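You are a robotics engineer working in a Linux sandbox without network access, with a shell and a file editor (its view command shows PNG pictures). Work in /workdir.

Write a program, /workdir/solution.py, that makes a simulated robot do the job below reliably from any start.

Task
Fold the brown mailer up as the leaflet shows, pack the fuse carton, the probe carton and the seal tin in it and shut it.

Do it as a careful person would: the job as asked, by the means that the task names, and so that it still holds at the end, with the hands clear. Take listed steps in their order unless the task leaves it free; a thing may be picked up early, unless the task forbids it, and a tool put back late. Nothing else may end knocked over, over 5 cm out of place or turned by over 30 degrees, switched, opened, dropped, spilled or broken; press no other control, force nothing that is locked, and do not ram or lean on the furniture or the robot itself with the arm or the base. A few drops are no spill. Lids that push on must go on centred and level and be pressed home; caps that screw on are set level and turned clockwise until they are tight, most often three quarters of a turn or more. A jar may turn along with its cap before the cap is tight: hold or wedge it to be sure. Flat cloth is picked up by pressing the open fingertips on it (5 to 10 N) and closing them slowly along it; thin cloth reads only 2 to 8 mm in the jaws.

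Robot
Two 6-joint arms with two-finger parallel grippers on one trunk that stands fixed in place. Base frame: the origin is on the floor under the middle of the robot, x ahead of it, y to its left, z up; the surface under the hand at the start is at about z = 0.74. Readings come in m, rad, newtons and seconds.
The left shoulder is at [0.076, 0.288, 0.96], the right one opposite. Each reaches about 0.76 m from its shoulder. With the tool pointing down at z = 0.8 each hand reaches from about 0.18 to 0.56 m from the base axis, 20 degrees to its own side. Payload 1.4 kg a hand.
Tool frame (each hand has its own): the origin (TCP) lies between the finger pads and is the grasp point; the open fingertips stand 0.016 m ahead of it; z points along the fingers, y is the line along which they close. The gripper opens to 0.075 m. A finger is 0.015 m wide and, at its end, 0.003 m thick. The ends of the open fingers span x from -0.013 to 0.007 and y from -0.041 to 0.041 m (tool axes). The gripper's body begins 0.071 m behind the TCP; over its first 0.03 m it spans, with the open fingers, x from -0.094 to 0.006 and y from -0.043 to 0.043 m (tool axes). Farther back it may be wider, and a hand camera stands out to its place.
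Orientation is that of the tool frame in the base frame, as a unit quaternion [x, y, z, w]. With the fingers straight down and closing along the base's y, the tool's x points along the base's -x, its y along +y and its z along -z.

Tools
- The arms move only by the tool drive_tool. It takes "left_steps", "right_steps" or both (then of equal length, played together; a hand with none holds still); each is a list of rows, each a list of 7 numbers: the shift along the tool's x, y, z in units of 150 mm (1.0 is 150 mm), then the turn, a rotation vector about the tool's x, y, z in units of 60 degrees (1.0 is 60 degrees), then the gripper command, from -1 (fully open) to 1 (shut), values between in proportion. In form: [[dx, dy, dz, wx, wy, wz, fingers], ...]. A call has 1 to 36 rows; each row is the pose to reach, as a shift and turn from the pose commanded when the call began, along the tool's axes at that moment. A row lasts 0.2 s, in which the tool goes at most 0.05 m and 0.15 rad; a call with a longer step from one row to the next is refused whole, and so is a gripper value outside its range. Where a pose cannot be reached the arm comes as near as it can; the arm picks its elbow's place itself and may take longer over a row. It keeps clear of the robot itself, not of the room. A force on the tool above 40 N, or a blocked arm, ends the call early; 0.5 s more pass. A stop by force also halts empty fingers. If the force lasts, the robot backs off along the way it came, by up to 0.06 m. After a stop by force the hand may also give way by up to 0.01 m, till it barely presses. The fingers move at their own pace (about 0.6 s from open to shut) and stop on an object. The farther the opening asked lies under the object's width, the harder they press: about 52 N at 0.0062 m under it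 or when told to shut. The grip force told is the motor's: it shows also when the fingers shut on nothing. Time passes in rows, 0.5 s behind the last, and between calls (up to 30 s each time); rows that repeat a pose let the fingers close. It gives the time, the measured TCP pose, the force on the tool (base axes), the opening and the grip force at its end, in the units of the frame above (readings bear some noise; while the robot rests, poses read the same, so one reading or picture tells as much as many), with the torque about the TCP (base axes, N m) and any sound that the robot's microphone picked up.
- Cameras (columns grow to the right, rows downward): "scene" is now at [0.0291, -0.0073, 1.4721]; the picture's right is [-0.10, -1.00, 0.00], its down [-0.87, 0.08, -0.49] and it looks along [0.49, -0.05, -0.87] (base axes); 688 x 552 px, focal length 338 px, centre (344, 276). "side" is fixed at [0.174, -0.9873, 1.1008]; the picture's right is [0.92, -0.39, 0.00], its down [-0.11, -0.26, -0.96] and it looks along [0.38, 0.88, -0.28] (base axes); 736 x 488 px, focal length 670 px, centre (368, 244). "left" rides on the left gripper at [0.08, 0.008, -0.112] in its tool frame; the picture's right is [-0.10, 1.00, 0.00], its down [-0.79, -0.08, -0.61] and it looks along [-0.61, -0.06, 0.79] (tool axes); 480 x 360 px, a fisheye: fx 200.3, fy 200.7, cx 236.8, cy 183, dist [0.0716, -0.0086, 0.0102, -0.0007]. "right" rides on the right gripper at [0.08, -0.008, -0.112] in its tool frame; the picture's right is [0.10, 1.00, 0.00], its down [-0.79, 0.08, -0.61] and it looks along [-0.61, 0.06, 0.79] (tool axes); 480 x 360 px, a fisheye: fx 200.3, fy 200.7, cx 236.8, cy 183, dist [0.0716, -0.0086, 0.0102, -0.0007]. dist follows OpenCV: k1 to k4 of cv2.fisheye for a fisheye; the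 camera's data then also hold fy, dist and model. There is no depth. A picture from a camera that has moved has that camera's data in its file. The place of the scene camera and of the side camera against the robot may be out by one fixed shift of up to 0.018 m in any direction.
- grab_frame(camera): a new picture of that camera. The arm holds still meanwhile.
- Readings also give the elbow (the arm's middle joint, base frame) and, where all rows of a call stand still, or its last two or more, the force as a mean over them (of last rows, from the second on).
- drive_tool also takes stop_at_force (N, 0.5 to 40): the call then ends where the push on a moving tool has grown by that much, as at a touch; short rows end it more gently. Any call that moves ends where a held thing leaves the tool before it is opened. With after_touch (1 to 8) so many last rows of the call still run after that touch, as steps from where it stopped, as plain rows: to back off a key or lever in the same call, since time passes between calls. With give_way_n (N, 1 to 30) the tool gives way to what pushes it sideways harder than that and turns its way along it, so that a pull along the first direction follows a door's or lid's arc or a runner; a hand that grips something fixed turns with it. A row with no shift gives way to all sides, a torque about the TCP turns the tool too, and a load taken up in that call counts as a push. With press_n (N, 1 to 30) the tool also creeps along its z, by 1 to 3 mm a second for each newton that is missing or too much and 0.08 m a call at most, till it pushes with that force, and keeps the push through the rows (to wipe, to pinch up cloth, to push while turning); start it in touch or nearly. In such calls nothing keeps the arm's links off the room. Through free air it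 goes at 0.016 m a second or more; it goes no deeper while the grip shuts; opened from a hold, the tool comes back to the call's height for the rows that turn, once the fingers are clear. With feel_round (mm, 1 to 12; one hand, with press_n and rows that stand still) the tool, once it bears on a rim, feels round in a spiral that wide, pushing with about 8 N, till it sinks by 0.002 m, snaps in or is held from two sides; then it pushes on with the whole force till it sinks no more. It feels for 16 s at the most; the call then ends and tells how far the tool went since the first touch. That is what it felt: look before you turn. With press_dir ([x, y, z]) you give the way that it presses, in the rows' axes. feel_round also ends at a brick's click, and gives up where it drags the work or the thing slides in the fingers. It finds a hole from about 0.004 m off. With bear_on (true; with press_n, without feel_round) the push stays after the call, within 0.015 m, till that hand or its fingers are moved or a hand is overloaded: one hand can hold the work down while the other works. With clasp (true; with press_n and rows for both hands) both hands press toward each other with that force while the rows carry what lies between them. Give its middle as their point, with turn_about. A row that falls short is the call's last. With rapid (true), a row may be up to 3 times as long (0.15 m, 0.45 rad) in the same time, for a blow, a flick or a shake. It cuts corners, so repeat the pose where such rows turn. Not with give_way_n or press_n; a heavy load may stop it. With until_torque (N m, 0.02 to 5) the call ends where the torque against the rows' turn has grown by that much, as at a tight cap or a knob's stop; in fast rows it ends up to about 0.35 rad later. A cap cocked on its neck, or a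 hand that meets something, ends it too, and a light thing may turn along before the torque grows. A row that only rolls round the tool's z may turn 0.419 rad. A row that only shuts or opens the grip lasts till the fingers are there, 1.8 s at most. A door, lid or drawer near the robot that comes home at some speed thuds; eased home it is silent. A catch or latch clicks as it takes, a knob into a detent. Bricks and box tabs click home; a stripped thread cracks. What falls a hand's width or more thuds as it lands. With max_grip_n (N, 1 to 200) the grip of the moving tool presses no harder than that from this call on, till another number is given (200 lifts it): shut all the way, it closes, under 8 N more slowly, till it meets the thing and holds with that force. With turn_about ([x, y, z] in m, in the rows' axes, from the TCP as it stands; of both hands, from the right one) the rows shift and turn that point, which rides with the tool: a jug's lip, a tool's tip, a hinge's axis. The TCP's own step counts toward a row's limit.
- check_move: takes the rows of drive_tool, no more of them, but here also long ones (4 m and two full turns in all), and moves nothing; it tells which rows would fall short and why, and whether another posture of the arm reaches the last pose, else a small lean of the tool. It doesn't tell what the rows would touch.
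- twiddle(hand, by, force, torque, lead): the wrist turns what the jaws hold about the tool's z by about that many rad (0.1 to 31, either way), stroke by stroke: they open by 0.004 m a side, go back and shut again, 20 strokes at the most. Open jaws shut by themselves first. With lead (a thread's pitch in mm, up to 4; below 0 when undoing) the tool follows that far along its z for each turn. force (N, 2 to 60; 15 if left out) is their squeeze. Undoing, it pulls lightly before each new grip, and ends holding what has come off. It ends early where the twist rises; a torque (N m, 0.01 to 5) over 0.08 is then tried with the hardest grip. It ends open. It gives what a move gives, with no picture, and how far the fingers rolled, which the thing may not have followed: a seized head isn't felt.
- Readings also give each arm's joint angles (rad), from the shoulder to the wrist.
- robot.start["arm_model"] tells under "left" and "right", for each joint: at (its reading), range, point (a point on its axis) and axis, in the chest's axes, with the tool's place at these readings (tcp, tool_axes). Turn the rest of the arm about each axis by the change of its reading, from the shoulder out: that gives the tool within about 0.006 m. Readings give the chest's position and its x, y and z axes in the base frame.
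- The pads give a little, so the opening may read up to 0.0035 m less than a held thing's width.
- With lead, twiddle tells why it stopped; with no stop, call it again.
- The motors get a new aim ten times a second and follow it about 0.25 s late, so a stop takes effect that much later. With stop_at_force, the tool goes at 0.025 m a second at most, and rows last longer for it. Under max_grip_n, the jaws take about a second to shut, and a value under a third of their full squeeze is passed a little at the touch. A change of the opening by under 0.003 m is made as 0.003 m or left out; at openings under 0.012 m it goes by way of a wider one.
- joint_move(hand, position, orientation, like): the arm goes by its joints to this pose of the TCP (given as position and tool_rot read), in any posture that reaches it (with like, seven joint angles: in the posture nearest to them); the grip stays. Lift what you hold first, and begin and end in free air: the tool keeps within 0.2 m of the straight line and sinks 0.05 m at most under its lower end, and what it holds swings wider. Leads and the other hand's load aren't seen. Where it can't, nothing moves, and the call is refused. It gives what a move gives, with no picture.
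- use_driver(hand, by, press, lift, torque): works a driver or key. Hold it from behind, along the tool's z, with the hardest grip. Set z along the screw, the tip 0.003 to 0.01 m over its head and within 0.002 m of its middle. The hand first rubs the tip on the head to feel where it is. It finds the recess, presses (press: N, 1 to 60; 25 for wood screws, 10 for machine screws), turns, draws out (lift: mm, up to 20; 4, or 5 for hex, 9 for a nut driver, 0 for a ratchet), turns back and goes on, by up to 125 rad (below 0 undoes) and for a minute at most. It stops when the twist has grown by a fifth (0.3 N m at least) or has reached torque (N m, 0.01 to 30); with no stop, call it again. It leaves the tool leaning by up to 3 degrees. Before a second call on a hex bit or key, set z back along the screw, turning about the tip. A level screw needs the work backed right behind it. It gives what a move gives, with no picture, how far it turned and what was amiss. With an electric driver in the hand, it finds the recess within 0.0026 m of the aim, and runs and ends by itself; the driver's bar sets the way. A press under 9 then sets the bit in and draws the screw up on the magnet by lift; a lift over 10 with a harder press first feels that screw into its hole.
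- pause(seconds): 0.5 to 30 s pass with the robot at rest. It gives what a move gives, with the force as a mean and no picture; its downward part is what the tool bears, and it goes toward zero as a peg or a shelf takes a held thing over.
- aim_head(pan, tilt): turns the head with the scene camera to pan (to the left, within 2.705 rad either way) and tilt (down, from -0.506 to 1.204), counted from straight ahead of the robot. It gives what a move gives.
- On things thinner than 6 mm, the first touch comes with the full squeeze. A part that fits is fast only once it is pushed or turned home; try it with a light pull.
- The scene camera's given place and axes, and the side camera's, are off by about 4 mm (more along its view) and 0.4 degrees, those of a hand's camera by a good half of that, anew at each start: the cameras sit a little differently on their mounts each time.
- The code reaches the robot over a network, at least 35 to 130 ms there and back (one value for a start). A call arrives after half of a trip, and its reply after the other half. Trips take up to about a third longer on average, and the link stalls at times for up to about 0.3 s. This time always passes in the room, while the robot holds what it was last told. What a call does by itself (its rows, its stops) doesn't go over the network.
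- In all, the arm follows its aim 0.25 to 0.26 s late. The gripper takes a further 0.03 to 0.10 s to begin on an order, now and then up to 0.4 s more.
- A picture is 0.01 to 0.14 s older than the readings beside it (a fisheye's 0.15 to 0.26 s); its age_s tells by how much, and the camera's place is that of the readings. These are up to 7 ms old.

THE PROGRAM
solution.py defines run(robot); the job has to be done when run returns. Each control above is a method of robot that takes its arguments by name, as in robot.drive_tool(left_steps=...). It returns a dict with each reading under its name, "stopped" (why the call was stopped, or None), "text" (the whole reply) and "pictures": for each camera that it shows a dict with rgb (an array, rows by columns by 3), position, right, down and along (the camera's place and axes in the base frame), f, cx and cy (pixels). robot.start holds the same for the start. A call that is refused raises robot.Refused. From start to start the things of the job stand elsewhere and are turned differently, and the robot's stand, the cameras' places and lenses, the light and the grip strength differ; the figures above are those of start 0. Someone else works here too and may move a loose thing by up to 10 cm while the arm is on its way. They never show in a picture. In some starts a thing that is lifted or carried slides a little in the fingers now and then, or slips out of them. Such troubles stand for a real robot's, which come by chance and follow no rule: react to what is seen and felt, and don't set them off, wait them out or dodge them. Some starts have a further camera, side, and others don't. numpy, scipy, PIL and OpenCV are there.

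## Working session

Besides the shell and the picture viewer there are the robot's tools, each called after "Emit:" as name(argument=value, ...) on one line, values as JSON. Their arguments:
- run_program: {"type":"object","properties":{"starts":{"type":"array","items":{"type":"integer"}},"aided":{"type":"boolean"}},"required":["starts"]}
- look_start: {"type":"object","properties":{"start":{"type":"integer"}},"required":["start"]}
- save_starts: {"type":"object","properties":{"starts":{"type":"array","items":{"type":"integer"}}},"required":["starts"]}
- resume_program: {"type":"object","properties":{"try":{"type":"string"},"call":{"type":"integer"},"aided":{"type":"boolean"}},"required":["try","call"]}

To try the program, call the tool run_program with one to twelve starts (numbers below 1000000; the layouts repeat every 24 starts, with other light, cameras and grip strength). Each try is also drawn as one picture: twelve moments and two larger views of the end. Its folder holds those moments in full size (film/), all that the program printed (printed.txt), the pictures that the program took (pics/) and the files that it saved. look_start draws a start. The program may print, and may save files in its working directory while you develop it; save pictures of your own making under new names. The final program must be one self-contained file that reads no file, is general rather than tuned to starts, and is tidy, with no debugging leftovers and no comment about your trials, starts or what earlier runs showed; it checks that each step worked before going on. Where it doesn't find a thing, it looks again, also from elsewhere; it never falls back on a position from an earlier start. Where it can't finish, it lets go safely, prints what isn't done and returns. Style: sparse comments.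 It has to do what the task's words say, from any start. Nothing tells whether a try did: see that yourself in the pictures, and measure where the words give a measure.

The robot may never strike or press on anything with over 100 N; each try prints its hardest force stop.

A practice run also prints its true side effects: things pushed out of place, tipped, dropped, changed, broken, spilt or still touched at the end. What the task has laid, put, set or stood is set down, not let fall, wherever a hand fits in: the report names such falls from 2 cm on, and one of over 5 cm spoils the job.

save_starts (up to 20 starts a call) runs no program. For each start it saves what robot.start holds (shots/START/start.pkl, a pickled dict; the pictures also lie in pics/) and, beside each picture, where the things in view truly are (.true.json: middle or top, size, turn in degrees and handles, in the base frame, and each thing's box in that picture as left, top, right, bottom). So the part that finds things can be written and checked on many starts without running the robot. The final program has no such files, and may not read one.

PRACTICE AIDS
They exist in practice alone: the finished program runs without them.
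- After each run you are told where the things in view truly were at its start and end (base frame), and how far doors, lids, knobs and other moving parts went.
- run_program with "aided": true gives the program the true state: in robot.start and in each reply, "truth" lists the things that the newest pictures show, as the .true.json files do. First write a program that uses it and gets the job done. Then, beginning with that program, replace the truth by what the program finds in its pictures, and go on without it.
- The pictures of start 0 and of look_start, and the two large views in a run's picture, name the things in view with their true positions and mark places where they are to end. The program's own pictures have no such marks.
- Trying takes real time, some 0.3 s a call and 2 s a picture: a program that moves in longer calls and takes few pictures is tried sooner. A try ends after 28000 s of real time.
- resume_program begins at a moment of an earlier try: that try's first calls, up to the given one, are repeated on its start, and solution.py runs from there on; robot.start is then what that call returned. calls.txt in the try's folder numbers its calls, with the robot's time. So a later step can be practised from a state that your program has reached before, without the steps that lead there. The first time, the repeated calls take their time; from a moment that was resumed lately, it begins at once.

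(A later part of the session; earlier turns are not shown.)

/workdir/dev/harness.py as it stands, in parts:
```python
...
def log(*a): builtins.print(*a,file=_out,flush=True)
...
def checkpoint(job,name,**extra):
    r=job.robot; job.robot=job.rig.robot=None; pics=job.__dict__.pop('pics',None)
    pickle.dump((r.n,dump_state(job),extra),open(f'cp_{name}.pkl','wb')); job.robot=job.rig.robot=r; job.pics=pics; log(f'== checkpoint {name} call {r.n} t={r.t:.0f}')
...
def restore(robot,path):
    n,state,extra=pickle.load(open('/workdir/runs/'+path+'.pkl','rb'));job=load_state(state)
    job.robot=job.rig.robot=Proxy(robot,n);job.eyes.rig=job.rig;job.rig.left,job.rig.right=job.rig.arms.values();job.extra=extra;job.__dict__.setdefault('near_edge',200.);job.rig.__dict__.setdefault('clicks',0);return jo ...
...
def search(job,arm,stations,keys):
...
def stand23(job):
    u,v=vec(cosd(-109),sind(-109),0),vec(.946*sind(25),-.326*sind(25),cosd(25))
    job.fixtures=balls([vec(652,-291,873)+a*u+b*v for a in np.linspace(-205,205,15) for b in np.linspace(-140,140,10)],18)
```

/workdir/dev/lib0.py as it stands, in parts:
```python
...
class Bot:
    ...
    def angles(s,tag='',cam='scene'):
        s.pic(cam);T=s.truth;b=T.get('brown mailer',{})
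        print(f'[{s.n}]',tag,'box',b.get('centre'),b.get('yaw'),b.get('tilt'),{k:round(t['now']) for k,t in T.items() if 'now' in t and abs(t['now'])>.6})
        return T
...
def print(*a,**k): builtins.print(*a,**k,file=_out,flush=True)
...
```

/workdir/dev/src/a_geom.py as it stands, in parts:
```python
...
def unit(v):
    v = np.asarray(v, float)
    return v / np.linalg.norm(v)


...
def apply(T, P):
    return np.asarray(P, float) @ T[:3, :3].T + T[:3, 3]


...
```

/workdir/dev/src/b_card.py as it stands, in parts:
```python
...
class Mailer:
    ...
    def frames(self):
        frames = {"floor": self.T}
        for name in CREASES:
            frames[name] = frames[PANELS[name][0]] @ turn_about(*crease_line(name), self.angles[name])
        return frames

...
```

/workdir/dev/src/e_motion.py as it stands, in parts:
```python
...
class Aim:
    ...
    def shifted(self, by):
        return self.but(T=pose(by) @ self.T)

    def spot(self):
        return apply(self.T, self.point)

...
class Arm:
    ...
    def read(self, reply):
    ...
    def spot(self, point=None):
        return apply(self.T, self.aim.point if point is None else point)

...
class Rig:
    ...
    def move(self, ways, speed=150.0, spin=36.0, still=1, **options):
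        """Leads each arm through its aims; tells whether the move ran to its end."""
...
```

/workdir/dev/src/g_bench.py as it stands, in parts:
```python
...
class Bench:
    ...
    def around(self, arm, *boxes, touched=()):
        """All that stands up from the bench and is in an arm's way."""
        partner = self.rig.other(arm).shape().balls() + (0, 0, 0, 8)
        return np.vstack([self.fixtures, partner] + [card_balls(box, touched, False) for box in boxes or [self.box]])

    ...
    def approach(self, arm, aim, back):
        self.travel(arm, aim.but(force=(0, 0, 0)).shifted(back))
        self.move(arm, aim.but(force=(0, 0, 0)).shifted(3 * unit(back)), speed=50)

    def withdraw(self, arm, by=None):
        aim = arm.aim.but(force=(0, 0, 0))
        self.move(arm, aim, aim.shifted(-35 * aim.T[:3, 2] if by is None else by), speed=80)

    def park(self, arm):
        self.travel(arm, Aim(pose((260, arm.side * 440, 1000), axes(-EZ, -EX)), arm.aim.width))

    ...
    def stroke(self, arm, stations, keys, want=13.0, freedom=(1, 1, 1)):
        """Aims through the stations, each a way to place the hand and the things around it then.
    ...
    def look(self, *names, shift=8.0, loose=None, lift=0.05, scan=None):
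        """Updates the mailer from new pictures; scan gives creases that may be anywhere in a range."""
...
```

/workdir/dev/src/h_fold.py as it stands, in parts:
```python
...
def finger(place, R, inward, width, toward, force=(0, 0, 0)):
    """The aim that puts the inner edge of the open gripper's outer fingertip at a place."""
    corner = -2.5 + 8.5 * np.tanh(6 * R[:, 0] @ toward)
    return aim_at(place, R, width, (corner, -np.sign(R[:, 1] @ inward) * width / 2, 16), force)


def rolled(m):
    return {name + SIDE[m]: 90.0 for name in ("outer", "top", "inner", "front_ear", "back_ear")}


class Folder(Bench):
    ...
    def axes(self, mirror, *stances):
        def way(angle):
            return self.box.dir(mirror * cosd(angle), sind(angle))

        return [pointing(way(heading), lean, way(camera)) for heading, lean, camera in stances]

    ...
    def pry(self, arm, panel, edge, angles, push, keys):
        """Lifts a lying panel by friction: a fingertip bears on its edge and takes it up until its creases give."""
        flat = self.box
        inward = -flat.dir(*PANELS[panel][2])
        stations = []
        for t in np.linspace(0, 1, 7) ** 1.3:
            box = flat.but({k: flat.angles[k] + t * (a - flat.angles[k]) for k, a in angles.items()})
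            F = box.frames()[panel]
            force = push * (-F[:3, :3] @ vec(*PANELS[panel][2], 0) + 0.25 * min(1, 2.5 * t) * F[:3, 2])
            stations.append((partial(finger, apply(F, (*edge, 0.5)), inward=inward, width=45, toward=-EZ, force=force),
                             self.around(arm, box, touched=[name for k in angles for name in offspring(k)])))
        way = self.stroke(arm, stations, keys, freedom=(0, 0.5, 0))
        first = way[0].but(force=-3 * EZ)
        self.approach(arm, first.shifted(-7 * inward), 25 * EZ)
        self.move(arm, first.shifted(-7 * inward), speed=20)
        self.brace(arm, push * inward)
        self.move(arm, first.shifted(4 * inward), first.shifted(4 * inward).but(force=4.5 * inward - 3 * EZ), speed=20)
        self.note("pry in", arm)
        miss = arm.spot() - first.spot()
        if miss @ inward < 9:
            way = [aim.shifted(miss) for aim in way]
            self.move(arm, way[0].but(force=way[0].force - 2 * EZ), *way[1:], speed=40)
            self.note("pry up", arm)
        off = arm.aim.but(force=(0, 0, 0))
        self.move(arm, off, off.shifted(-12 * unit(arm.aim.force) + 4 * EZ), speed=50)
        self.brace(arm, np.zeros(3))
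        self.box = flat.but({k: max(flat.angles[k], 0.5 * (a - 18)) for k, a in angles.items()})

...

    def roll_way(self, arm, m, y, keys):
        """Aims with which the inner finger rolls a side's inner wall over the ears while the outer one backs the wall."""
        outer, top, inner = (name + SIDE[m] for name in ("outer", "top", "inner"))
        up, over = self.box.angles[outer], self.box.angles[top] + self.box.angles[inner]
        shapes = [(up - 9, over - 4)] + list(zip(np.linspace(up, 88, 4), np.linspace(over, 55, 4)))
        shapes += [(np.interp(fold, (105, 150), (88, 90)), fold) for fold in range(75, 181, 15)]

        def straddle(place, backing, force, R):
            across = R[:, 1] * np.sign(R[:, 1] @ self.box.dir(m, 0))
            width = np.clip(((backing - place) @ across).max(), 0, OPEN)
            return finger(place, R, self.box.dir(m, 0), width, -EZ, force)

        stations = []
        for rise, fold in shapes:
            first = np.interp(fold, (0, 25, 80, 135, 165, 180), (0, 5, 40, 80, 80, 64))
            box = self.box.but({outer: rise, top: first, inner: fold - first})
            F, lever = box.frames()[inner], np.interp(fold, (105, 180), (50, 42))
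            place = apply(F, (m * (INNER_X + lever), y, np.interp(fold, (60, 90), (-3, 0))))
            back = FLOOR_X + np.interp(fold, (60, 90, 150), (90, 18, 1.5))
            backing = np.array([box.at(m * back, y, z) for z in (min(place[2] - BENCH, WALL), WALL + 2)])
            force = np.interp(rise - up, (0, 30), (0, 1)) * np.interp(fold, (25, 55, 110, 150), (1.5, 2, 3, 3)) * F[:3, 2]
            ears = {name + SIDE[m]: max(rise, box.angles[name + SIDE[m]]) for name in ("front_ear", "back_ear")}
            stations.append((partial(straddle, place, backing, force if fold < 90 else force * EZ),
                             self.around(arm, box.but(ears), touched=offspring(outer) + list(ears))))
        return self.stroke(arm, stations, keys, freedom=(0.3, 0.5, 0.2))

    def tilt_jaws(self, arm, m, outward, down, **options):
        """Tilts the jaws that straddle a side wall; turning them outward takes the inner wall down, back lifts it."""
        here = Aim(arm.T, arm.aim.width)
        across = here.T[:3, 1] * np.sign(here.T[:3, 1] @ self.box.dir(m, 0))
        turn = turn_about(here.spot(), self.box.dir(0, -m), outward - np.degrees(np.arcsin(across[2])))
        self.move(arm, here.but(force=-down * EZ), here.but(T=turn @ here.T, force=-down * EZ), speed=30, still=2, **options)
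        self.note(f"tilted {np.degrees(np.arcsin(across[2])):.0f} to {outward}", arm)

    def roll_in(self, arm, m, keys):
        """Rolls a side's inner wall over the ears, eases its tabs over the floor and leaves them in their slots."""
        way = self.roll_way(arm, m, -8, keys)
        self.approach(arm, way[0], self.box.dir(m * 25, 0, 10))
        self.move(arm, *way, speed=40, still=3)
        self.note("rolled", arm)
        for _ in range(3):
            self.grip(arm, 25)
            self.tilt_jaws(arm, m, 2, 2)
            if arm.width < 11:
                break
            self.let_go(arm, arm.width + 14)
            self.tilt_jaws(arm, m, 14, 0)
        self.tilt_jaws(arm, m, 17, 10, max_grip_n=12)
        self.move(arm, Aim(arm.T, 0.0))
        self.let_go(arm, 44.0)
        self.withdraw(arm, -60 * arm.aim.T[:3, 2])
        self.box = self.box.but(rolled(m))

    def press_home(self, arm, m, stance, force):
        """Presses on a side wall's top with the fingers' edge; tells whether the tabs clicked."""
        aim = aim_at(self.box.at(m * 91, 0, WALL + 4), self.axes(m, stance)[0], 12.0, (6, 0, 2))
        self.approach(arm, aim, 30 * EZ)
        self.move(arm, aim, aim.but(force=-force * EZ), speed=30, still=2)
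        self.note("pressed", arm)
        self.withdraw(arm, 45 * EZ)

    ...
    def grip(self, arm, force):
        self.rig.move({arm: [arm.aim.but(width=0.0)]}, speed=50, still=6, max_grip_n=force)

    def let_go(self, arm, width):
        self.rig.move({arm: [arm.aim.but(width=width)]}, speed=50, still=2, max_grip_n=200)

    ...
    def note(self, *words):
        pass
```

Emit:
resume_program(try="036_start23", call=274, aided=true)

```text
start 23: the program ran to its end; ended at 713 s after 49 calls; force stops 0; side effects: none; picture: runs/038_start23/film.png
truly, at the start (base frame, m): brown mailer middle [0.431, 0.051, 0.741], turned 2.0 degrees; fuse carton middle [0.232, 0.382, 0.748], turned 14.0 degrees; brown mailer inside top [0.431, 0.055, 0.743], turned 2.0 degrees; probe carton middle [0.26, 0.316, 0.75], turned -177.0 degrees; seal tin middle [0.248, -0.416, 0.748], turned -86.0 degrees; brown mailer left front ear middle [0.311, -0.047, 0.741], turned to -0.0 degrees (shut 90.0, open 0.0); brown mailer left lid wing middle [0.313, 0.237, 0.741], turned to 0.0 degrees (shut 90.0, open 0.0); brown mailer left back ear middle [0.305, 0.141, 0.741], turned to 0.0 degrees (shut 90.0, open 0.0); brown mailer left wall top middle [0.261, 0.046, 0.741], turned to 0.0 degrees (shut 90.0, open 0.0); brown mailer left inner wall middle [0.224, 0.045, 0.741], turned to 0.0 degrees (shut 90.0, open 0.0); brown mailer left outer wall middle [0.298, 0.047, 0.741], turned to 0.0 degrees (shut 90.0, open 0.0); brown mailer lid middle [0.425, 0.24, 0.741], turned to -0.0 degrees (shut 90.0, open 0.0); brown mailer front wall middle [0.433, -0.045, 0.741], turned to 0.0 degrees (shut 90.0, open 0.0); brown mailer back wall middle [0.428, 0.146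, 0.741], turned to -0.0 degrees (shut 90.0, open 0.0); brown mailer tuck flap middle [0.423, 0.33, 0.741], turned to -0.0 degrees (shut 90.0, open 0.0); brown mailer right lid wing middle [0.538, 0.244, 0.741], turned to 0.0 degrees (shut 90.0, open 0.0)
truly, at the end (base frame, m): brown mailer middle [0.445, 0.003, 0.741], turned -90.0 degrees; fuse carton middle [0.232, 0.382, 0.748], turned 14.0 degrees; brown mailer inside top [0.449, 0.003, 0.743], turned -90.0 degrees; probe carton middle [0.26, 0.316, 0.75], turned -177.0 degrees; seal tin middle [0.248, -0.416, 0.748], turned -86.0 degrees; brown mailer left wall top middle [0.444, 0.148, 0.794], turned to 32.9 degrees (shut 90.0, open 0.0); brown mailer left inner wall middle [0.444, 0.12, 0.814], turned to 70.7 degrees (shut 90.0, open 0.0); brown mailer left lid wing middle [0.511, 0.116, 0.87], turned to 0.0 degrees (shut 90.0, open 0.0); brown mailer left outer wall middle [0.444, 0.124, 0.766], turned to 46.5 degrees (shut 90.0, open 0.0); brown mailer left front ear middle [0.41, 0.096, 0.775], turned to 92.6 degrees (shut 90.0, open 0.0); brown mailer right lid wing middle [0.513, -0.109, 0.87], turned to 0.0 degrees (shut 90.0, open 0.0); brown mailer right wall top middle [0.446, -0.093, 0.809], turned to 93.6 degrees (shut 90.0, open 0.0)
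truly, parts that move: brown mailer left front ear turns from 90 (shut) to 0 (open) degrees: -0 at the start, -0 to 96.7 on the way, 92.6 at the end; brown mailer left lid wing turns from 90 (shut) to 0 (open) degrees: 0 at the start, 0 to 0 on the way, 0 at the end; brown mailer left back ear turns from 90 (shut) to 0 (open) degrees: 0 at the start, 0 to 90.1 on the way, 84.7 at the end; brown mailer left wall top turns from 90 (shut) to 0 (open) degrees: 0 at the start, 0 to 60 on the way, 32.9 at the end; brown mailer left inner wall turns from 90 (shut) to 0 (open) degrees: 0 at the start, 0 to 126.9 on the way, 70.7 at the end; brown mailer left outer wall turns from 90 (shut) to 0 (open) degrees: 0 at the start, 0 to 90.4 on the way, 46.5 at the end; brown mailer lid turns from 90 (shut) to 0 (open) degrees: -0 at the start, -0.8 to -0 on the way, -0.7 at the end; brown mailer front wall turns from 90 (shut) to 0 (open) degrees: 0 at the start, 0 to 88.6 on the way, 88.6 at the end
```

```bash
cd /workdir; cat runs/038_start23/out.txt | grep -v "\]     [lr] at" | cut -c1-170
```

```text
   stroke right room 5 bend 7 [(168, 37, 5)]
[282] pry in l at [-236.    -2.6    0.9] off [ 0.2 -2.6  0.4] push [ 4.7  0.6 -4.1] felt [ 4.3  1.9 -5. ] w 44.2
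[283] pry in box [445, 2, 741] -89.0 0 back=88 inner+=86 front=88 outer+=90 back_ear+=90 top+=94 front_ear-=97 back_ear-=82
[284] pry up l at [-190.2   -8.7   49.1] off [22.6 -6.  -3.6] push [ 3.7  0.8 -5.1] felt [ 2.1 -0.2 -0.6] w 44.0
[285] pry up box [445, 2, 741] -89.0 0 inner-=55 top-=13 back=88 inner+=86 front=88 outer-=5 outer+=90 top+=94 front_ear-=97 back_ear-=82
[290] fit  m=0.92 n=305 [441.2   3.7 740. ] -88.1 | true [445, 2, 741] -89.0 inner-=26~1(25) outer-=1~0(nan)
   stroke left room 13 bend 15 [(12, 53, -86), (19, 50, -84), (46, 41, -71)]
[293] under l at [-220.9   -0.9   14.6] off [ 1.  -0.9  0.1] push [-0.3  0.4  0.3] felt [ 0.9 -1.   1.1] w 35.0
[294] under box [445, 2, 741] -89.0 0 inner-=25 top-=1 back=88 inner+=86 front=88 outer+=90 top+=94 front_ear-=97 back_ear-=82 lid=-1
[295] creased l at [-71.8  -0.3 117.2] off [ 2.2 -0.3 -0.3] push [ 1.6  0.4 -1.9] felt [ 1.3 -2.   0.1] w 34.8
[296] creased box [445, 2, 741] -89.0 0 inner-=44 back=88 inner+=86 front=88 outer+=90 top-=10 front_ear+=90 top+=94 lid=-1 outer-=81
[301] fit  m=0.92 n=394 [440.9   6.5 739.9] -88.6 | true [445, 2, 741] -89.0 outer-=45~0(nan) inner-=25~0(26)
== checkpoint lifted call 301 t=663
   stroke left room 12 bend 6 [(24, 56, -90), (58, 44, -89), (85, 33, -91), (112, 36, -90)]
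[304] rolled l at [-81.4  -6.5  33.6] off [9.4 1.5 3.2] push [-1.4 -0.   1.9] felt [ 2.   2.3 -1.2] w 19.8
[305] rolled box [445, 2, 741] -89.0 0 inner-=127 outer-=90 top-=46 front_ear-=90 back_ear-=90 back=88 inner+=86 front=88 outer+=90 top+=94
[307] tilted 12 to 2 l at [-90.3   3.5  41. ] off [1.4 1.  0. ] push [-0.8 -1.4  0.1] felt [-1.  -2.  -0.5] w 8.6
[308] tilted 12 to 2 box [445, 2, 741] -90.0 0 inner-=121 outer-=90 top-=59 front_ear-=90 back_ear-=90 back=88 inner+=86 front=89 outer+=90 top+=94
[309] tilted 1 to 17 l at [-90.3   2.5  39.1] off [-0.  -1.  -1.9] push [ 0.  -1.3 -5.8] felt [  4.9   2.7 -11.5] w 17.6
[310] tilted 1 to 17 box [445, 2, 741] -90.0 0 inner-=120 outer-=90 top-=60 front_ear-=90 back_ear-=90 back=88 inner+=86 front=89 outer+=90 top+=94
[313] rolled in l at [-76.8 -29.9  90.1] off [-0.3  0.8  2.9] push [ 0.2  0.5 -0.9] felt [-3.3 -1.7  1.3] w 44.2
[314] rolled in box [445, 2, 741] -90.0 0 inner-=71 front_ear-=89 back=88 inner+=86 front=89 outer+=90 top-=33 top+=94 outer-=51 back_ear-=85
[317] pressed l at [-85.7  -0.7  78.6] off [ 5.3 -0.7  6.6] push [ -0.1   0.5 -20.4] felt [  0.9  -0.2 -20.4] w 13.2
[318] pressed box [445, 2, 741] -90.0 0 inner-=87 back_ear-=90 front_ear-=91 top-=34 outer-=47 back=88 inner+=86 front=89 outer+=90 top+=94
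clicks 0
[323] fit  m=0.75 n=206 [441.5   3.2 739.9] -88.2 | true [445, 3, 741] -90.0 lid=-1~1(nan) tuck=18~2(nan)
== checkpoint tray call 323 t=713
```

```bash
cd /workdir
cat > solution.py <<'E'
exec(open('/workdir/dev/harness.py').read())
def run(robot):
    job=restore(robot,'038_start23/cp_lifted'); rig=job.rig; L,R=rig.left,rig.right; stand23(job)
    m,arm,t=-1,L,'-'
    way = job.roll_way(arm, m, -8, job.axes(m,(156,56,-90),(122,44,-91),(95,33,-89),(68,36,-90)))
    job.approach(arm, way[0], job.box.dir(m * 25, 0, 10))
    job.move(arm, *way, speed=40, still=3)
    job.grip(arm,25); job.tilt_jaws(arm,m,2,2); checkpoint(job,'flat')
    for a in (12,20,28):
        job.tilt_jaws(arm,m,a,12,max_grip_n=40)
    job.move(arm, Aim(arm.T, 0.0)); job.note('relaxed',arm)
    job.let_go(arm, 48.0); job.note('open',arm)
    job.withdraw(arm, -60 * arm.aim.T[:3, 2]); job.box=job.box.but(rolled(m))
    job.press_home(arm,m,(180,62,0),18); log('clicks',rig.clicks)
    job.withdraw(R); job.park(L); job.park(R); job.look(loose=dict(lid=3,tuck=4)); checkpoint(job,'tray')
E
cd dev; DOG=200 timeout 220 python3 mock.py 23 | grep -v "\]     [lr] at" | grep -v " box " | cut -c1-150 | tail -12
```

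```text
[306] tilted 15 to 2 l at [-102.4   -8.5   29.4] off [-4.3 -8.2 -6.8] push [-0.2 -0.3  0.4] felt [0. 0. 0.] w 0.0
== checkpoint flat call 307 t=13
[308] tilted 2 to 12 l at [-120.4  -51.7  -11.7] off [-18.  -43.2 -41.1] push [ 0.1  0.3 -0.6] felt [0. 0. 0.] w 0.0
[310] tilted 14 to 20 l at [-126.5  -79.9  -41.6] off [ -6.1 -28.2 -29.9] push [ 0.   0.2 -0.6] felt [0. 0. 0.] w 0.0
[312] tilted 19 to 28 l at [-122.2  -96.4  -70.5] off [  4.3 -16.5 -28.9] push [-0.   0.1 -0.6] felt [0. 0. 0.] w 0.0
[314] relaxed l at [-123.4 -100.6  -74.3] off [-1.2 -4.2 -3.8] push [-0.   0.1  1.2] felt [0. 0. 0.] w 0.0
[316] open l at [-123.4 -100.6  -74.3] off [-1.2 -4.2 -3.8] push [-0.   0.1  1.2] felt [0. 0. 0.] w 48.0
[321] pressed l at [-128.9  -51.3   -3.4] off [-37.9 -51.3 -75.4] push [-0.1 -0.2 -0.1] felt [0. 0. 0.] w 12.0
clicks 0
[327] fit  m=0.98 n=199 [440.    6.4 740. ] -88.7 | true [431, 51, 741] 2.0 lid=-0~1(-0) tuck=22~1(-0)
== checkpoint tray call 327 t=50
 cpu 4.487303972244263
```

Emit:
resume_program(try="038_start23", call=301, aided=true)

```text
start 23: the program ran to its end; ended at 717 s after 27 calls; force stops 0; side effects: none; picture: runs/039_start23/film.png
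truly, at the start (base frame, m): brown mailer middle [0.431, 0.051, 0.741], turned 2.0 degrees; fuse carton middle [0.232, 0.382, 0.748], turned 14.0 degrees; brown mailer inside top [0.431, 0.055, 0.743], turned 2.0 degrees; probe carton middle [0.26, 0.316, 0.75], turned -177.0 degrees; seal tin middle [0.248, -0.416, 0.748], turned -86.0 degrees; brown mailer left front ear middle [0.311, -0.047, 0.741], turned to -0.0 degrees (shut 90.0, open 0.0); brown mailer left lid wing middle [0.313, 0.237, 0.741], turned to 0.0 degrees (shut 90.0, open 0.0); brown mailer left back ear middle [0.305, 0.141, 0.741], turned to 0.0 degrees (shut 90.0, open 0.0); brown mailer left wall top middle [0.261, 0.046, 0.741], turned to 0.0 degrees (shut 90.0, open 0.0); brown mailer left inner wall middle [0.224, 0.045, 0.741], turned to 0.0 degrees (shut 90.0, open 0.0); brown mailer left outer wall middle [0.298, 0.047, 0.741], turned to 0.0 degrees (shut 90.0, open 0.0); brown mailer lid middle [0.425, 0.24, 0.741], turned to -0.0 degrees (shut 90.0, open 0.0); brown mailer front wall middle [0.433, -0.045, 0.741], turned to 0.0 degrees (shut 90.0, open 0.0); brown mailer back wall middle [0.428, 0.146, 0.741], turned to -0.0 degrees (shut 90.0, open 0.0); brown mailer tuck flap middle [0.423, 0.33, 0.741], turned to -0.0 degrees (shut 90.0, open 0.0); brown mailer right lid wing middle [0.538, 0.244, 0.741], turned to 0.0 degrees (shut 90.0, open 0.0)
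truly, at the end (base frame, m): brown mailer middle [0.446, 0.002, 0.741], turned -90.0 degrees; fuse carton middle [0.232, 0.382, 0.748], turned 14.0 degrees; brown mailer inside top [0.45, 0.002, 0.743], turned -90.0 degrees; probe carton middle [0.26, 0.316, 0.75], turned -177.0 degrees; seal tin middle [0.248, -0.416, 0.748], turned -86.0 degrees; brown mailer left wall top middle [0.445, 0.144, 0.798], turned to 34.6 degrees (shut 90.0, open 0.0); brown mailer left inner wall middle [0.445, 0.113, 0.815], turned to 70.8 degrees (shut 90.0, open 0.0); brown mailer left lid wing middle [0.511, 0.115, 0.87], turned to 0.0 degrees (shut 90.0, open 0.0); brown mailer left outer wall middle [0.445, 0.122, 0.768], turned to 50.9 degrees (shut 90.0, open 0.0); brown mailer left front ear middle [0.41, 0.097, 0.775], turned to 91.0 degrees (shut 90.0, open 0.0); brown mailer right lid wing middle [0.513, -0.11, 0.87], turned to 0.0 degrees (shut 90.0, open 0.0); brown mailer right wall top middle [0.446, -0.093, 0.809], turned to 93.6 degrees (shut 90.0, open 0.0)
truly, parts that move: brown mailer left front ear turns from 90 (shut) to 0 (open) degrees: -0 at the start, -0 to 96.7 on the way, 91 at the end; brown mailer left lid wing turns from 90 (shut) to 0 (open) degrees: 0 at the start, 0 to 0 on the way, 0 at the end; brown mailer left back ear turns from 90 (shut) to 0 (open) degrees: 0 at the start, 0 to 90.1 on the way, 85.4 at the end; brown mailer left wall top turns from 90 (shut) to 0 (open) degrees: 0 at the start, 0 to 61.5 on the way, 34.6 at the end; brown mailer left inner wall turns from 90 (shut) to 0 (open) degrees: 0 at the start, 0 to 126.9 on the way, 70.8 at the end; brown mailer left outer wall turns from 90 (shut) to 0 (open) degrees: 0 at the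 start, 0 to 90.4 on the way, 50.9 at the end; brown mailer lid turns from 90 (shut) to 0 (open) degrees: -0 at the start, -0.8 to -0 on the way, -0.7 at the end; brown mailer front wall turns from 90 (shut) to 0 (open) degrees: 0 at the start, 0 to 88.9 on the way, 88.9 at the end
```

```bash
cd /workdir; cat runs/039_start23/out.txt | grep -v "\]     [lr] at" | cut -c1-170
```

```text
   stroke left room 12 bend 6 [(24, 56, -90), (58, 44, -89), (85, 33, -91), (112, 36, -90)]
[306] tilted 12 to 2 l at [-91.4   4.2  40.5] off [ 0.4  1.3 -0.2] push [-0.6 -1.5  0.2] felt [-0.7 -1.2  0.1] w 8.6
[307] tilted 12 to 2 box [445, 2, 741] -90.0 0 inner-=121 outer-=90 top-=59 front_ear-=90 back_ear-=90 back=88 front=89 inner+=86 outer+=90 top+=94
== checkpoint flat call 307 t=680
[308] tilted 1 to 12 l at [-88.8   2.9  39.9] off [ 2.6 -1.3 -0.6] push [-0.6 -1.4 -6.7] felt [  7.9   4.1 -14.7] w 13.0
[309] tilted 1 to 12 box [445, 2, 741] -90.0 0 inner-=119 outer-=90 top-=61 front_ear-=90 back_ear-=90 back=88 front=89 inner+=86 outer+=90 top+=94
[310] tilted 9 to 20 l at [-90.8   2.3  38.7] off [-2.  -0.7 -1.2] push [ 0.7 -1.8 -5.4] felt [  9.1   2.6 -14.8] w 19.0
[311] tilted 9 to 20 box [445, 2, 741] -90.0 0 inner-=118 outer-=90 top-=62 front_ear-=90 back_ear-=90 back=88 front=89 inner+=86 outer+=90 top+=94
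   ![312] left hand out of reach, approached as far as the arm can: row 2 (row 2: the arm would meet the other arm; short by 0.009 m and 0.087 rad)
[313] tilted 18 to 28 l at [-92.4   1.6  37.7] off [0. 0. 0.] push [ 1.6 -0.4 -6.8] felt [  7.3   1.9 -14.4] w 20.8
[314] tilted 18 to 28 box [445, 2, 741] -90.0 0 inner-=118 outer-=90 top-=61 front_ear-=90 back_ear-=90 back=88 front=89 inner+=86 outer+=90 top+=94
[315] relaxed l at [-94.7   1.3  37.2] off [-2.4 -0.3 -0.5] push [ 0.3 -0.6  1.2] felt [ 2.9  1.7 -1.9] w 20.4
[316] relaxed box [445, 2, 741] -90.0 0 inner-=119 outer-=90 top-=60 front_ear-=90 back_ear-=90 back=88 front=89 inner+=86 outer+=90 top+=94
[317] open l at [-93.4   1.6  38.6] off [-1.   0.   0.8] push [ 0.2 -0.3  1. ] felt [ 0.7  0.6 -0.6] w 47.6
[318] open box [445, 2, 741] -90.0 0 inner-=112 outer-=89 top-=50 front_ear-=90 back_ear-=90 back=88 front=89 inner+=86 outer+=90 top+=94
[322] pressed l at [-102.     2.6   77.5] off [-11.    2.6   5.5] push [  6.3   1.5 -23.6] felt [  3.2   0.2 -21. ] w 12.4
[323] pressed box [445, 2, 741] -90.0 0 inner-=82 top-=37 outer-=51 back_ear-=89 front_ear-=90 back=88 front=89 inner+=86 outer+=90 top+=94
clicks 0
[328] fit  m=0.75 n=206 [441.6   3.  739.9] -88.3 | true [446, 2, 741] -90.0 lid=-1~1(nan) tuck=18~2(nan)
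== checkpoint tray call 328 t=717
```

```bash
cd /workdir; for r in 026 027 028 029 031 033; do echo "-- $r"; grep -E "box \[" runs/${r}_start23/out.txt | grep -E "(top|inner)\+=" | sed -E 's/box \[[^]]*\] [-0-9.]+ [0-9]+//; s/(front_ear.|back_ear.|lid|tuck)=[-0-9]+//g' | cut -c1-90 | tr -s ' ' | head -16; done; cat dev/old_break_top.txt
```

```text
-- 026
[193] pry up inner+=36 top+=14 back=73 front=70 
[202] under inner+=13 back=73 front=70 
[204] creased inner+=27 top+=10 back=73 front=70 outer+=92 
[213] roll inner+=25 top+=9 back=73 outer+=92 front=70 
[215] roll top+=27 inner+=46 outer+=94 back=73 front=70 
[217] roll top+=30 inner+=80 outer+=94 back=73 front=70 
[219] roll top+=20 inner+=102 outer+=92 back=72 front=70 
[221] roll top+=17 inner+=109 outer+=91 back=72 front=70 
-- 027
[210] pry up inner+=38 top+=13 front=82 back=76 
[219] under inner+=14 top+=-1 front=82 back=76 
[221] creased inner+=26 front=82 back=76 top+=7 outer+=88 
[230] roll top+=26 inner+=55 outer+=91 front=82 back=75 
[232] roll top+=26 inner+=96 outer+=89 front=82 back=75 
[234] roll inner+=110 outer+=89 top+=23 front=82 back=75 
[236] roll inner+=114 outer+=90 top+=28 front=82 back=76 
[238] roll inner+=118 outer+=90 top+=34 front=82 back=76 
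[240] roll inner+=119 outer+=90 top+=42 front=82 back=77 
[242] squeezed inner+=124 outer+=90 top+=53 back=79 front=82 
[244] let go inner+=112 outer+=89 top+=34 back=80 front=82 
[247] end back=79 front=82 outer+=51 inner+=72
-- 028
[230] roll top+=4 outer+=93 inner+=16 front=81 back=75 
[232] roll top+=4 outer+=98 inner+=16 front=77 back=73 
[234] roll top+=5 inner+=16 outer+=105 back=68 front=70 
[236] roll top+=7 inner+=16 outer+=109 back=64 front=64 
[238] roll top+=4 inner+=16 outer+=111 back=60 front=61 
[240] squeezed top+=2 inner+=16 outer+=112 back=57 front=58 
[242] dragged top+=8 inner+=16 outer+=122 back=48 front=49 
[244] squeezed top+=8 inner+=16 outer+=127 back=39 front=40 
[246] dragged top+=11 inner+=9 outer+=132 back=29 front=30 
[248] squeezed top+=-2 inner+=12 outer+=136 back=20 front=16 
[251] let go outer+=115 top+=1 inner+=16 front=36 back=28 
-- 029
[231] clamped top+=7 inner+=6 outer+=45 front=82 back=76 
[233] bent top+=79 inner+=8 outer+=33 front=82 back=76 
[242] roll inner+=19 top+=51 front=82 back=76 outer+=61 
[244] roll top+=67 inner+=25 outer+=82 front=82 back=75 
[246] roll inner+=58 top+=48 outer+=89 front=82 back=76 
[248] roll inner+=105 top+=37 outer+=89 front=82 back=76 
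[250] roll inner+=114 outer+=90 top+=38 front=82 back=77 
[252] roll inner+=117 outer+=90 top+=45 front=82 back=78 
[254] squeezed inner+=124 outer+=90 top+=54 back=79 front=82 
[257] dragged outer+=90 inner+=119 top+=60 back=82 front=82 
[260] let go outer+=89 inner+=103 top+=56 back=82 front=82 
-- 031
[243] on ears inner+=13 top+=41 outer+=36 front=84
[245] ears held inner+=13 top+=41 front=82
[249] roll inner+=19 top+=51 outer+=62 
[251] roll inner+=25 top+=68 outer+=81 
[253] roll inner+=57 top+=58 outer+=84 front=82
[255] roll inner+=77 top+=71 outer+=90 front=82
[257] roll inner+=97 outer+=90 top+=70 front=82
[259] roll inner+=109 outer+=90 top+=69 front=82
[261] squeezed inner+=111 outer+=90 top+=69 front=83
[265] dragged inner+=111 outer+=90 top+=69 front=83
[268] let go outer+=89 inner+=94 top+=62 front=83
[271] end inner+=66 top+=42 outer+=51 front=82 
-- 033
[243] on ears inner+=13 top+=41 back=76 front=86 outer+=37
[245] ears held inner+=13 top+=41 back=87 front=91 
[246] scene inner+=13 top+=41 back=87 front=91 
[250] roll inner+=18 top+=50 outer+=62 
[252] roll inner+=25 top+=67 outer+=82 
[254] roll inner+=45 top+=72 outer+=82 front=91
[256] roll inner+=48 top+=98 outer+=89 front=91
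[258] roll inner+=74 outer+=90 top+=90 front=91
[260] roll inner+=86 outer+=90 top+=81 front=91
[262] squeezed inner+=88 outer+=90 top+=79 front=91
[266] dragged inner+=89 outer+=89 top+=80 front=91
[269] let go outer+=88 inner+=76 top+=78 front=91
[271] end inner+=52 top+=52 outer+=51 
    def break_top(self, arm, m, y, lean, end=(35, 85)):
        """Clamps a side's inner wall and top in the jaws and bends them, so that the crease below them gives."""
        outer, top, inner = (name + SIDE[m] for name in ("outer", "top", "inner"))
        start = (self.box.angles[outer], self.box.angles[top] + self.box.angles[inner] - 3)
        hand = axes(vec(-m * cosd(lean), sind(lean), 0), -EY)
        stations, keys = [], []
        for t in np.linspace(0, 1, 7):
            rise, fold = np.array(start) + t * (vec(*end) - start)
            box = self.box.but({outer: rise, top: fold, inner: 0})
            F, force = box.frames()[top], -3.5 * min(1, 3 * t) * box.frames()[outer][:3, 2]
            place = partial(aim_at, apply(F, (m * TOP_X, y, HALF)), width=0.0, point=(-2.5 + np.sign(lean) * -6, 0, 16), force=force)
            stations.append((place, self.around(arm, box, touched=offspring(outer))))
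            keys.append(F[:3, :3] @ hand)
        way = self.stroke(arm, stations, keys[::6], 8, (0.2, 1, 0.1))
        self.approach(arm, way[0].but(width=34.0), -90 * way[0].T[:3, 2])
        self.move(arm, way[0].but(width=34.0))
        self.grip(arm, 50)
        self.note("clamped", arm)
        self.move(arm, *way[1:], speed=40, still=8)
        self.note("bent", arm)
        self.move(arm, way[-2], way[-3].but(force=(0, 0, 0)), speed=40)
        self.let_go(arm, 34.0)
        self.withdraw(arm, -90 * arm.aim.T[:3, 2])
        self.box = self.box.but({outer: end[0] + 8, top: 0.55 * end[1], inner: 8})
```

```bash
cd /workdir/dev; python3 - <<'E'
s=open('src/h_fold.py').read()
a=s.index("    def roll_way(");b=s.index("    def tilt_jaws(")
s=s[:a]+'''    def leaning(self, m, inward, rearward):
        """Axes for a hand at a side wall, its fingers tilted toward the middle and toward the lid."""
        return axes(self.box.dir(-m * np.tan(np.radians(inward)), np.tan(np.radians(rearward)), -1), self.box.dir(0, -1))

    def side_shape(self, arm, m, rise, first, second):
        """The inner wall's frame with a side folded so, and the things around the hand then."""
        outer, top, inner, *ears = rolled(m)
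        box = self.box.but({outer: rise, top: first, inner: second} | {k: max(rise, self.box.angles[k]) for k in ears})
        return box.frames()[inner], self.around(arm, box, touched=rolled(m))

    def break_top(self, arm, m):
        """Pushes a raised side close above its top crease, so that this one gives before the inner wall's does."""
        up, first, second = (self.box.angles[k] for k in list(rolled(m))[:3])
        course = [(rise, first + 2 * t, second + 2 * t, t) for rise, t in zip(np.linspace(up - 12, 88, 5), np.linspace(0, 2.5, 5))]
        course += [(90, fold, second + 12, 7.5) for fold in np.linspace(first + 22, 105, 4)]
        stations = []
        for *shape, push in course:
            F, things = self.side_shape(arm, m, *shape)
            stations.append((partial(fingertip, apply(F, (m * (INNER_X + 16), -8, 0)), toward=F[:3, 2], force=push * F[:3, 2]), things))
        way = self.stroke(arm, stations, [self.leaning(m, *tilts) for tilts in ((58, 28), (48, 33), (20, 33))])
        self.approach(arm, way[0], self.box.dir(m * 25, 0, 5))
        self.move(arm, *way[:6], speed=40, still=3)
        self.note("top loaded", arm)
        self.move(arm, *way[6:], speed=40, still=8)
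        self.note("top broken", arm)
        off = way[-1].but(force=(0, 0, 0))
        self.move(arm, off, off.shifted(self.box.dir(m * 25, 0, 35)), off.shifted(self.box.dir(m * 75, 0, 60)))
        self.box = self.box.but(dict(zip(rolled(m), (48, 50, second))))

    def roll_way(self, arm, m):
        """Aims with which the inner finger rolls a side's inner wall over the ears while the outer one backs the wall."""
        up, first, second = (self.box.angles[k] for k in list(rolled(m))[:3])
        course = [(up - 9, first - 3, second - 3)] + [(up + t * (88 - up), first + 20 * t, second + 12 * t) for t in np.linspace(0, 1, 4)]
        for fold in np.linspace(first + second + 32, 180, 7)[1:]:
            top = np.interp(fold, (first + second + 32, 160, 180), (first + 20, 90, 64))
            course.append((90, top, fold - top))

        def straddle(place, backing, force, R):
            across = R[:, 1] * np.sign(R[:, 1] @ self.box.dir(m, 0))
            width = np.clip(((backing - place) @ across).max(), 0, OPEN)
            return finger(place, R, self.box.dir(m, 0), width, -EZ, force)

        stations, keys = [], []
        for rise, top, inner in course:
            (F, things), turn = self.side_shape(arm, m, rise, top, inner), rise + top + inner
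            place = apply(F, (m * (INNER_X + np.interp(turn, (195, 270), (50, 42))), -8, 0))
            wall, clear = self.box.but({"outer" + SIDE[m]: rise}), np.interp(turn, (150, 180, 240), (90, 16, 0))
            backing = [wall.on("outer" + SIDE[m], m * (FLOOR_X + h), -8, -clear) for h in (min(place[2] - BENCH, WALL), WALL + 1)]
            force = np.interp(rise - up, (0, 30), (0, 1)) * np.interp(turn, (115, 200), (1.5, 3)) * F[:3, 2]
            stations.append((partial(straddle, place, np.array(backing), force if turn < 180 else force * EZ), things))
            keys.append(self.leaning(m, np.interp(turn, (55, 143, 210, 270), (53, 27, 3, -15)), 34))
        return self.stroke(arm, stations, keys[::5], freedom=(0.3, 0.5, 0.2))

'''+s[b:]
a=s.index("    def roll_in(");b=s.index("    def press_home(")
s=s[:a]+'''    def roll_in(self, arm, m):
        """Rolls a side's inner wall over the ears, eases its tabs over the floor and leaves them in their slots."""
        way = self.roll_way(arm, m)
        self.approach(arm, way[0], 25 * unit(way[0].spot() - way[1].spot() + 5 * EZ))
        self.move(arm, *way[:5], speed=40, still=3)
        self.note("half", arm)
        self.move(arm, *way[5:9], speed=40, still=3)
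        self.note("more", arm)
        self.move(arm, *way[9:], speed=40, still=3)
        self.note("rolled", arm)
        for _ in range(3):
            self.grip(arm, 25)
            self.tilt_jaws(arm, m, 2, 2)
            if arm.width < 11:
                break
            self.let_go(arm, arm.width + 14)
            self.tilt_jaws(arm, m, 14, 0)
        self.let_go(arm, 13.0)
        self.note("eased", arm)
        self.grip(arm, 12)
        self.tilt_jaws(arm, m, 17, 10)
        self.move(arm, Aim(arm.T, 0.0))
        self.let_go(arm, 44.0)
        self.withdraw(arm, -60 * arm.aim.T[:3, 2])
        self.box = self.box.but(rolled(m))

'''+s[b:]
s=s.replace("force = push * (-F[:3, :3] @ vec(*PANELS[panel][2], 0) + 0.25","force = push * min(1, 1.75 - 1.25 * t) * (-F[:3, :3] @ vec(*PANELS[panel][2], 0) + 0.25")
open('src/h_fold.py','w').write(s)
E
cd ..; cat > solution.py <<'E'
exec(open('/workdir/dev/harness.py').read())
def run(robot):
    job=restore(robot,'038_start23/cp_lifted'); rig=job.rig; L,R=rig.left,rig.right; stand23(job)
    m,arm,t=-1,L,'-'
    job.break_top(arm,m)
    job.look('scene',arm.name,loose={'outer'+t:5,'inner'+t:10,'top'+t:10}); checkpoint(job,'broken')
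    job.roll_in(arm,m); job.note('rolled in',arm)
    job.press_home(arm,m,(180,62,0),18); log('clicks',rig.clicks)
    job.withdraw(R); job.park(L); job.park(R); job.look(loose=dict(lid=3,tuck=4)); checkpoint(job,'tray')
E
cd dev; DOG=200 timeout 220 python3 mock.py 23 | grep -v "\]     [lr] at" | grep -v " box " | cut -c1-150 | tail -22; grep stroke /tmp/mock/out.txt
```

```text
[304] top loaded l at [-81.7 -30.9  65.1] off [  1.2 -22.9 -20.2] push [-0.2 -0.   0.4] felt [0. 0. 0.] w 0.0
[306] top broken l at [-128.8  -34.3   19.9] off [-47.9 -26.3 -36.1] push [ 0.1 -0.1  0.8] felt [0. 0. 0.] w 0.0
[310] fit  m=0.99 n=326 [440.8   6.6 739.9] -88.5 | true [431, 51, 741] 2.0 outer-=49~0(0) inner-=25~5(0) top-=50~4(0)
== checkpoint broken call 310 t=14
   stroke left room 13 bend 3 [(42, 45, -90), (85, 34, -90), (112, 36, -90)]
[313] half l at [-54.4 -20.4  44.2] off [ -8.7 -12.4 -16.6] push [-0.4 -0.4  1.5] felt [0. 0. 0.] w 67.1
[315] more l at [-74.4 -12.9  23.3] off [-2.6 -4.9 -6.5] push [ 0.2  0.4 -0.6] felt [0. 0. 0.] w 34.1
[317] rolled l at [-90.9  -8.4  29.1] off [-0.1 -0.4 -1.4] push [ 0.1  0.4 -0.8] felt [0. 0. 0.] w 20.6
[320] tilted 18 to 2 l at [-103.3   -8.5   30.3] off [-4.3 -7.9 -6.5] push [-0.2 -0.3  0.3] felt [0. 0. 0.] w 0.0
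[322] eased l at [-103.3   -8.5   30.3] off [-4.3 -7.9 -6.5] push [-0.2 -0.3  0.3] felt [0. 0. 0.] w 13.0
[325] tilted 2 to 17 l at [-113.6  -40.1   -4. ] off [-10.2 -31.6 -34.3] push [ 0.   0.3 -0.6] felt [0. 0. 0.] w 0.0
[329] rolled in l at [-96.1 -62.5  53.1] off [2.1 1.7 4.4] push [-0.2  0.5 -2. ] felt [0. 0. 0.] w 44.0
[333] pressed l at [-129.   -51.4   -3.3] off [-38.  -51.4 -75.3] push [-0.1 -0.2 -0.1] felt [0. 0. 0.] w 12.0
clicks 0
[339] fit  m=0.99 n=199 [440.    6.5 740. ] -88.6 | true [431, 51, 741] 2.0 lid=-0~1(-0) tuck=22~1(-0)
== checkpoint tray call 339 t=65
 cpu 5.375072240829468
   stroke left room 13 bend 3 [(42, 45, -90), (85, 34, -90), (112, 36, -90)]
```

```bash
cd /workdir/dev; python3 - <<'E'
s=open('src/h_fold.py').read()
s=s.replace('''            stations.append((partial(fingertip, apply(F, (m * (INNER_X + 16), -8, 0)), toward=F[:3, 2], force=push * F[:3, 2]), things))
''','''            force = push * (F[:3, 2] if sum(shape) < 170 else self.box.dir(-0.15 * m, 0, -1.1))
            stations.append((partial(fingertip, apply(F, (m * (INNER_X + 16), -8, 0)), toward=F[:3, 2], force=force), things))
''').replace("np.linspace(first + 22, 105, 4)","np.linspace(first + 22, 100, 4)")
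open('src/h_fold.py','w').write(s)
E
DOG=200 timeout 220 python3 mock.py 23 | grep -v "\]     [lr] at" | grep -v " box " | cut -c1-150 | head -3
```

```text
[304] top loaded l at [-81.7 -30.9  65.1] off [  1.2 -22.9 -20.2] push [-0.2 -0.   0.4] felt [0. 0. 0.] w 0.0
[306] top broken l at [-96.9 -44.5  21. ] off [-17.1 -36.5 -36.6] push [-0.1 -0.2  1.4] felt [0. 0. 0.] w 0.0
[310] fit  m=0.99 n=335 [440.7   6.6 739.9] -88.5 | true [431, 51, 741] 2.0 outer-=48~0(0) inner-=24~5(0) top-=51~4(0)
```

Emit:
resume_program(try="038_start23", call=301, aided=true)

```text
start 23: the program ran to its end; ended at 737 s after 41 calls; force stops 0; side effects: none; picture: runs/040_start23/film.png
truly, at the start (base frame, m): brown mailer middle [0.431, 0.051, 0.741], turned 2.0 degrees; fuse carton middle [0.232, 0.382, 0.748], turned 14.0 degrees; brown mailer inside top [0.431, 0.055, 0.743], turned 2.0 degrees; probe carton middle [0.26, 0.316, 0.75], turned -177.0 degrees; seal tin middle [0.248, -0.416, 0.748], turned -86.0 degrees; brown mailer left front ear middle [0.311, -0.047, 0.741], turned to -0.0 degrees (shut 90.0, open 0.0); brown mailer left lid wing middle [0.313, 0.237, 0.741], turned to 0.0 degrees (shut 90.0, open 0.0); brown mailer left back ear middle [0.305, 0.141, 0.741], turned to 0.0 degrees (shut 90.0, open 0.0); brown mailer left wall top middle [0.261, 0.046, 0.741], turned to 0.0 degrees (shut 90.0, open 0.0); brown mailer left inner wall middle [0.224, 0.045, 0.741], turned to 0.0 degrees (shut 90.0, open 0.0); brown mailer left outer wall middle [0.298, 0.047, 0.741], turned to 0.0 degrees (shut 90.0, open 0.0); brown mailer lid middle [0.425, 0.24, 0.741], turned to -0.0 degrees (shut 90.0, open 0.0); brown mailer front wall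 middle [0.433, -0.045, 0.741], turned to 0.0 degrees (shut 90.0, open 0.0); brown mailer back wall middle [0.428, 0.146, 0.741], turned to -0.0 degrees (shut 90.0, open 0.0); brown mailer tuck flap middle [0.423, 0.33, 0.741], turned to -0.0 degrees (shut 90.0, open 0.0); brown mailer right lid wing middle [0.538, 0.244, 0.741], turned to 0.0 degrees (shut 90.0, open 0.0)
truly, at the end (base frame, m): brown mailer middle [0.471, -0.023, 0.741], turned -112.0 degrees; fuse carton middle [0.232, 0.382, 0.748], turned 14.0 degrees; brown mailer inside top [0.474, -0.024, 0.743], turned -112.0 degrees; probe carton middle [0.26, 0.316, 0.75], turned -177.0 degrees; seal tin middle [0.248, -0.416, 0.748], turned -86.0 degrees; brown mailer right lid wing middle [0.5, -0.153, 0.87], turned to -26.4 degrees (shut 90.0, open 0.0); brown mailer right wall top middle [0.435, -0.111, 0.809], turned to 93.5 degrees (shut 90.0, open 0.0); brown mailer right outer wall middle [0.434, -0.114, 0.776], turned to 89.6 degrees (shut 90.0, open 0.0); brown mailer right inner wall middle [0.436, -0.107, 0.776], turned to 85.9 degrees (shut 90.0, open 0.0); brown mailer right back ear middle [0.467, -0.124, 0.775], turned to 89.5 degrees (shut 90.0, open 0.0); leaflet middle [0.665, -0.299, 0.873], turned -112.0 degrees
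truly, parts that move: brown mailer left front ear turns from 90 (shut) to 0 (open) degrees: -0 at the start, -0 to 99.1 on the way, 89.7 at the end; brown mailer left lid wing turns from 90 (shut) to 0 (open) degrees: 0 at the start, 0 to 0 on the way, 0 at the end; brown mailer left back ear turns from 90 (shut) to 0 (open) degrees: 0 at the start, 0 to 90.2 on the way, 89.5 at the end; brown mailer left wall top turns from 90 (shut) to 0 (open) degrees: 0 at the start, 0 to 86.2 on the way, 86.2 at the end; brown mailer left inner wall turns from 90 (shut) to 0 (open) degrees: 0 at the start, 0 to 114.4 on the way, 93.2 at the end; brown mailer left outer wall turns from 90 (shut) to 0 (open) degrees: 0 at the start, 0 to 90.4 on the way, 89.6 at the end; brown mailer lid turns from 90 (shut) to 0 (open) degrees: -0 at the start, -3.8 to -0 on the way, -1.3 at the end; brown mailer front wall turns from 90 (shut) to 0 (open) degrees: 0 at the start, 0 to 91.1 on the way, 89.9 at the end
```

```bash
cd /workdir; cat > dev/o.sh <<'E'
#!/bin/bash
# compact log: o.sh RUN [regex of angles to keep]
grep -v "\]     [lr] at" /workdir/runs/$1*/out.txt | python3 -c "
import sys,re
keep=sys.argv[1]
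for l in sys.stdin:
    l=l.rstrip()
    if ' box [' in l:
        h,*r=re.split(r' (?=[a-z_+-]+=)',l); l=re.sub(r'^\[\d+\] .*? box','      box',h)+' '+' '.join(sorted(x for x in r if re.search(keep,x)))
    print(re.sub(r'(?<=\S)  +',' ',l)[:190])
" "${2:-.}"
E
chmod +x dev/o.sh; dev/o.sh 040 '(top|inner|outer)-'
```

```text
[304] top loaded l at [-85.2 -13.7 80.7] off [-2.4 -5.7 -4.6] push [ 5.6 1.7 -7.7] felt [ 6.2 1.6 -6. ] w 0.0
      box [445, 2, 741] -89.0 0 inner-=44 outer-=90 top-=23
[306] top broken l at [-70.5 -20.7 46.4] off [ 9.2 -12.7 -11.2] push [-3. -1.2 -2.4] felt [-1.9 -1.1 -4.2] w 0.0
      box [445, 2, 741] -89.0 0 inner-=70 outer-=88 top-=76
[310] fit m=0.94 n=388 [441.4 4.1 739.9] -88.4 | true [445, 2, 741] -89.0 outer-=49~0(48) inner-=48~4(37) top-=28~3(41)
== checkpoint broken call 310 t=678
   stroke left room 12 bend 7 [(42, 45, -90), (85, 34, -90), (112, 36, -90)]
[313] half l at [-50.7 -6.9 64.1] off [-3.2 1.1 2. ] push [ 1.8 1.6 -6.1] felt [ 1.9 1.5 -3.8] w 65.0
      box [445, 2, 741] -89.0 0 inner-=62 outer-=75 top-=54
[315] more l at [-68.7 -6.8 31.7] off [3.4 1.2 1.8] push [-0.4 0.1 -1.2] felt [ 1.4 1.7 -2. ] w 29.8
      box [445, 2, 741] -89.0 0 inner-=74 outer-=90 top-=81
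   ![317] stopped in row 5 (left hand): the held thing left the tool; the commanded pose is now the measured one
[318] rolled l at [-84.2 -6.7 32.8] off [0. 0. 0.] push [-0. -0.3 0.8] felt [ 0.5 0.2 -0. ] w 14.8
      box [445, 1, 742] -89.0 0 inner-=109 outer-=90 top-=69
[321] tilted 6 to 2 l at [-90.4 0.8 39.1] off [ 1.3 0. -0.6] push [-0.3 -0.2 -1.4] felt [-0. 0.2 -2.6] w 8.8
      box [446, -2, 742] -88.0 0 inner-=114 outer-=90 top-=66
[323] eased l at [-90.6 0.1 38. ] off [ 1. -0.7 -1.6] push [-0.6 -1. -0.4] felt [-1.1 -0.6 -1.1] w 13.0
      box [446, -1, 741] -88.0 0 inner-=109 outer-=90 top-=67
   ![326] heard: click, click
[326] tilted 2 to 17 l at [-72.8 1.3 36.8] off [19.1 2.5 -0.7] push [-2.7 -2.8 -2. ] felt [ 2.9 0.6 -10.2] w 14.4
      box [453, -18, 741] -87.0 0 inner-=100 outer-=90 top-=80
[330] rolled in l at [-66.4 -36.1 81.4] off [-4.3 -2.7 -3.1] push [0.4 0.1 0.1] felt [-0.5 -0.8 -0. ] w 44.0
      box [453, -18, 741] -87.0 0 inner-=100 outer-=90 top-=79
   ![332] stopped in row 18 (left hand): the held thing left the tool; the commanded pose is now the measured one
[336] pressed l at [-89.7 -0.7 71.8] off [ 1.3 -0.7 -0.2] push [ -0.5 -0.5 -18.5] felt [ 0.9 1.6 -20. ] w 12.4
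      box [454, -14, 742] -123.0 0 inner-=94 outer-=90 top-=86
clicks 2
[342] fit m=0.88 n=206 [467.3 -19.1 739.9] -110.8 | true [471, -23, 741] -112.0 lid=-1~1(nan) tuck=19~2(nan)
== checkpoint tray call 342 t=737
```

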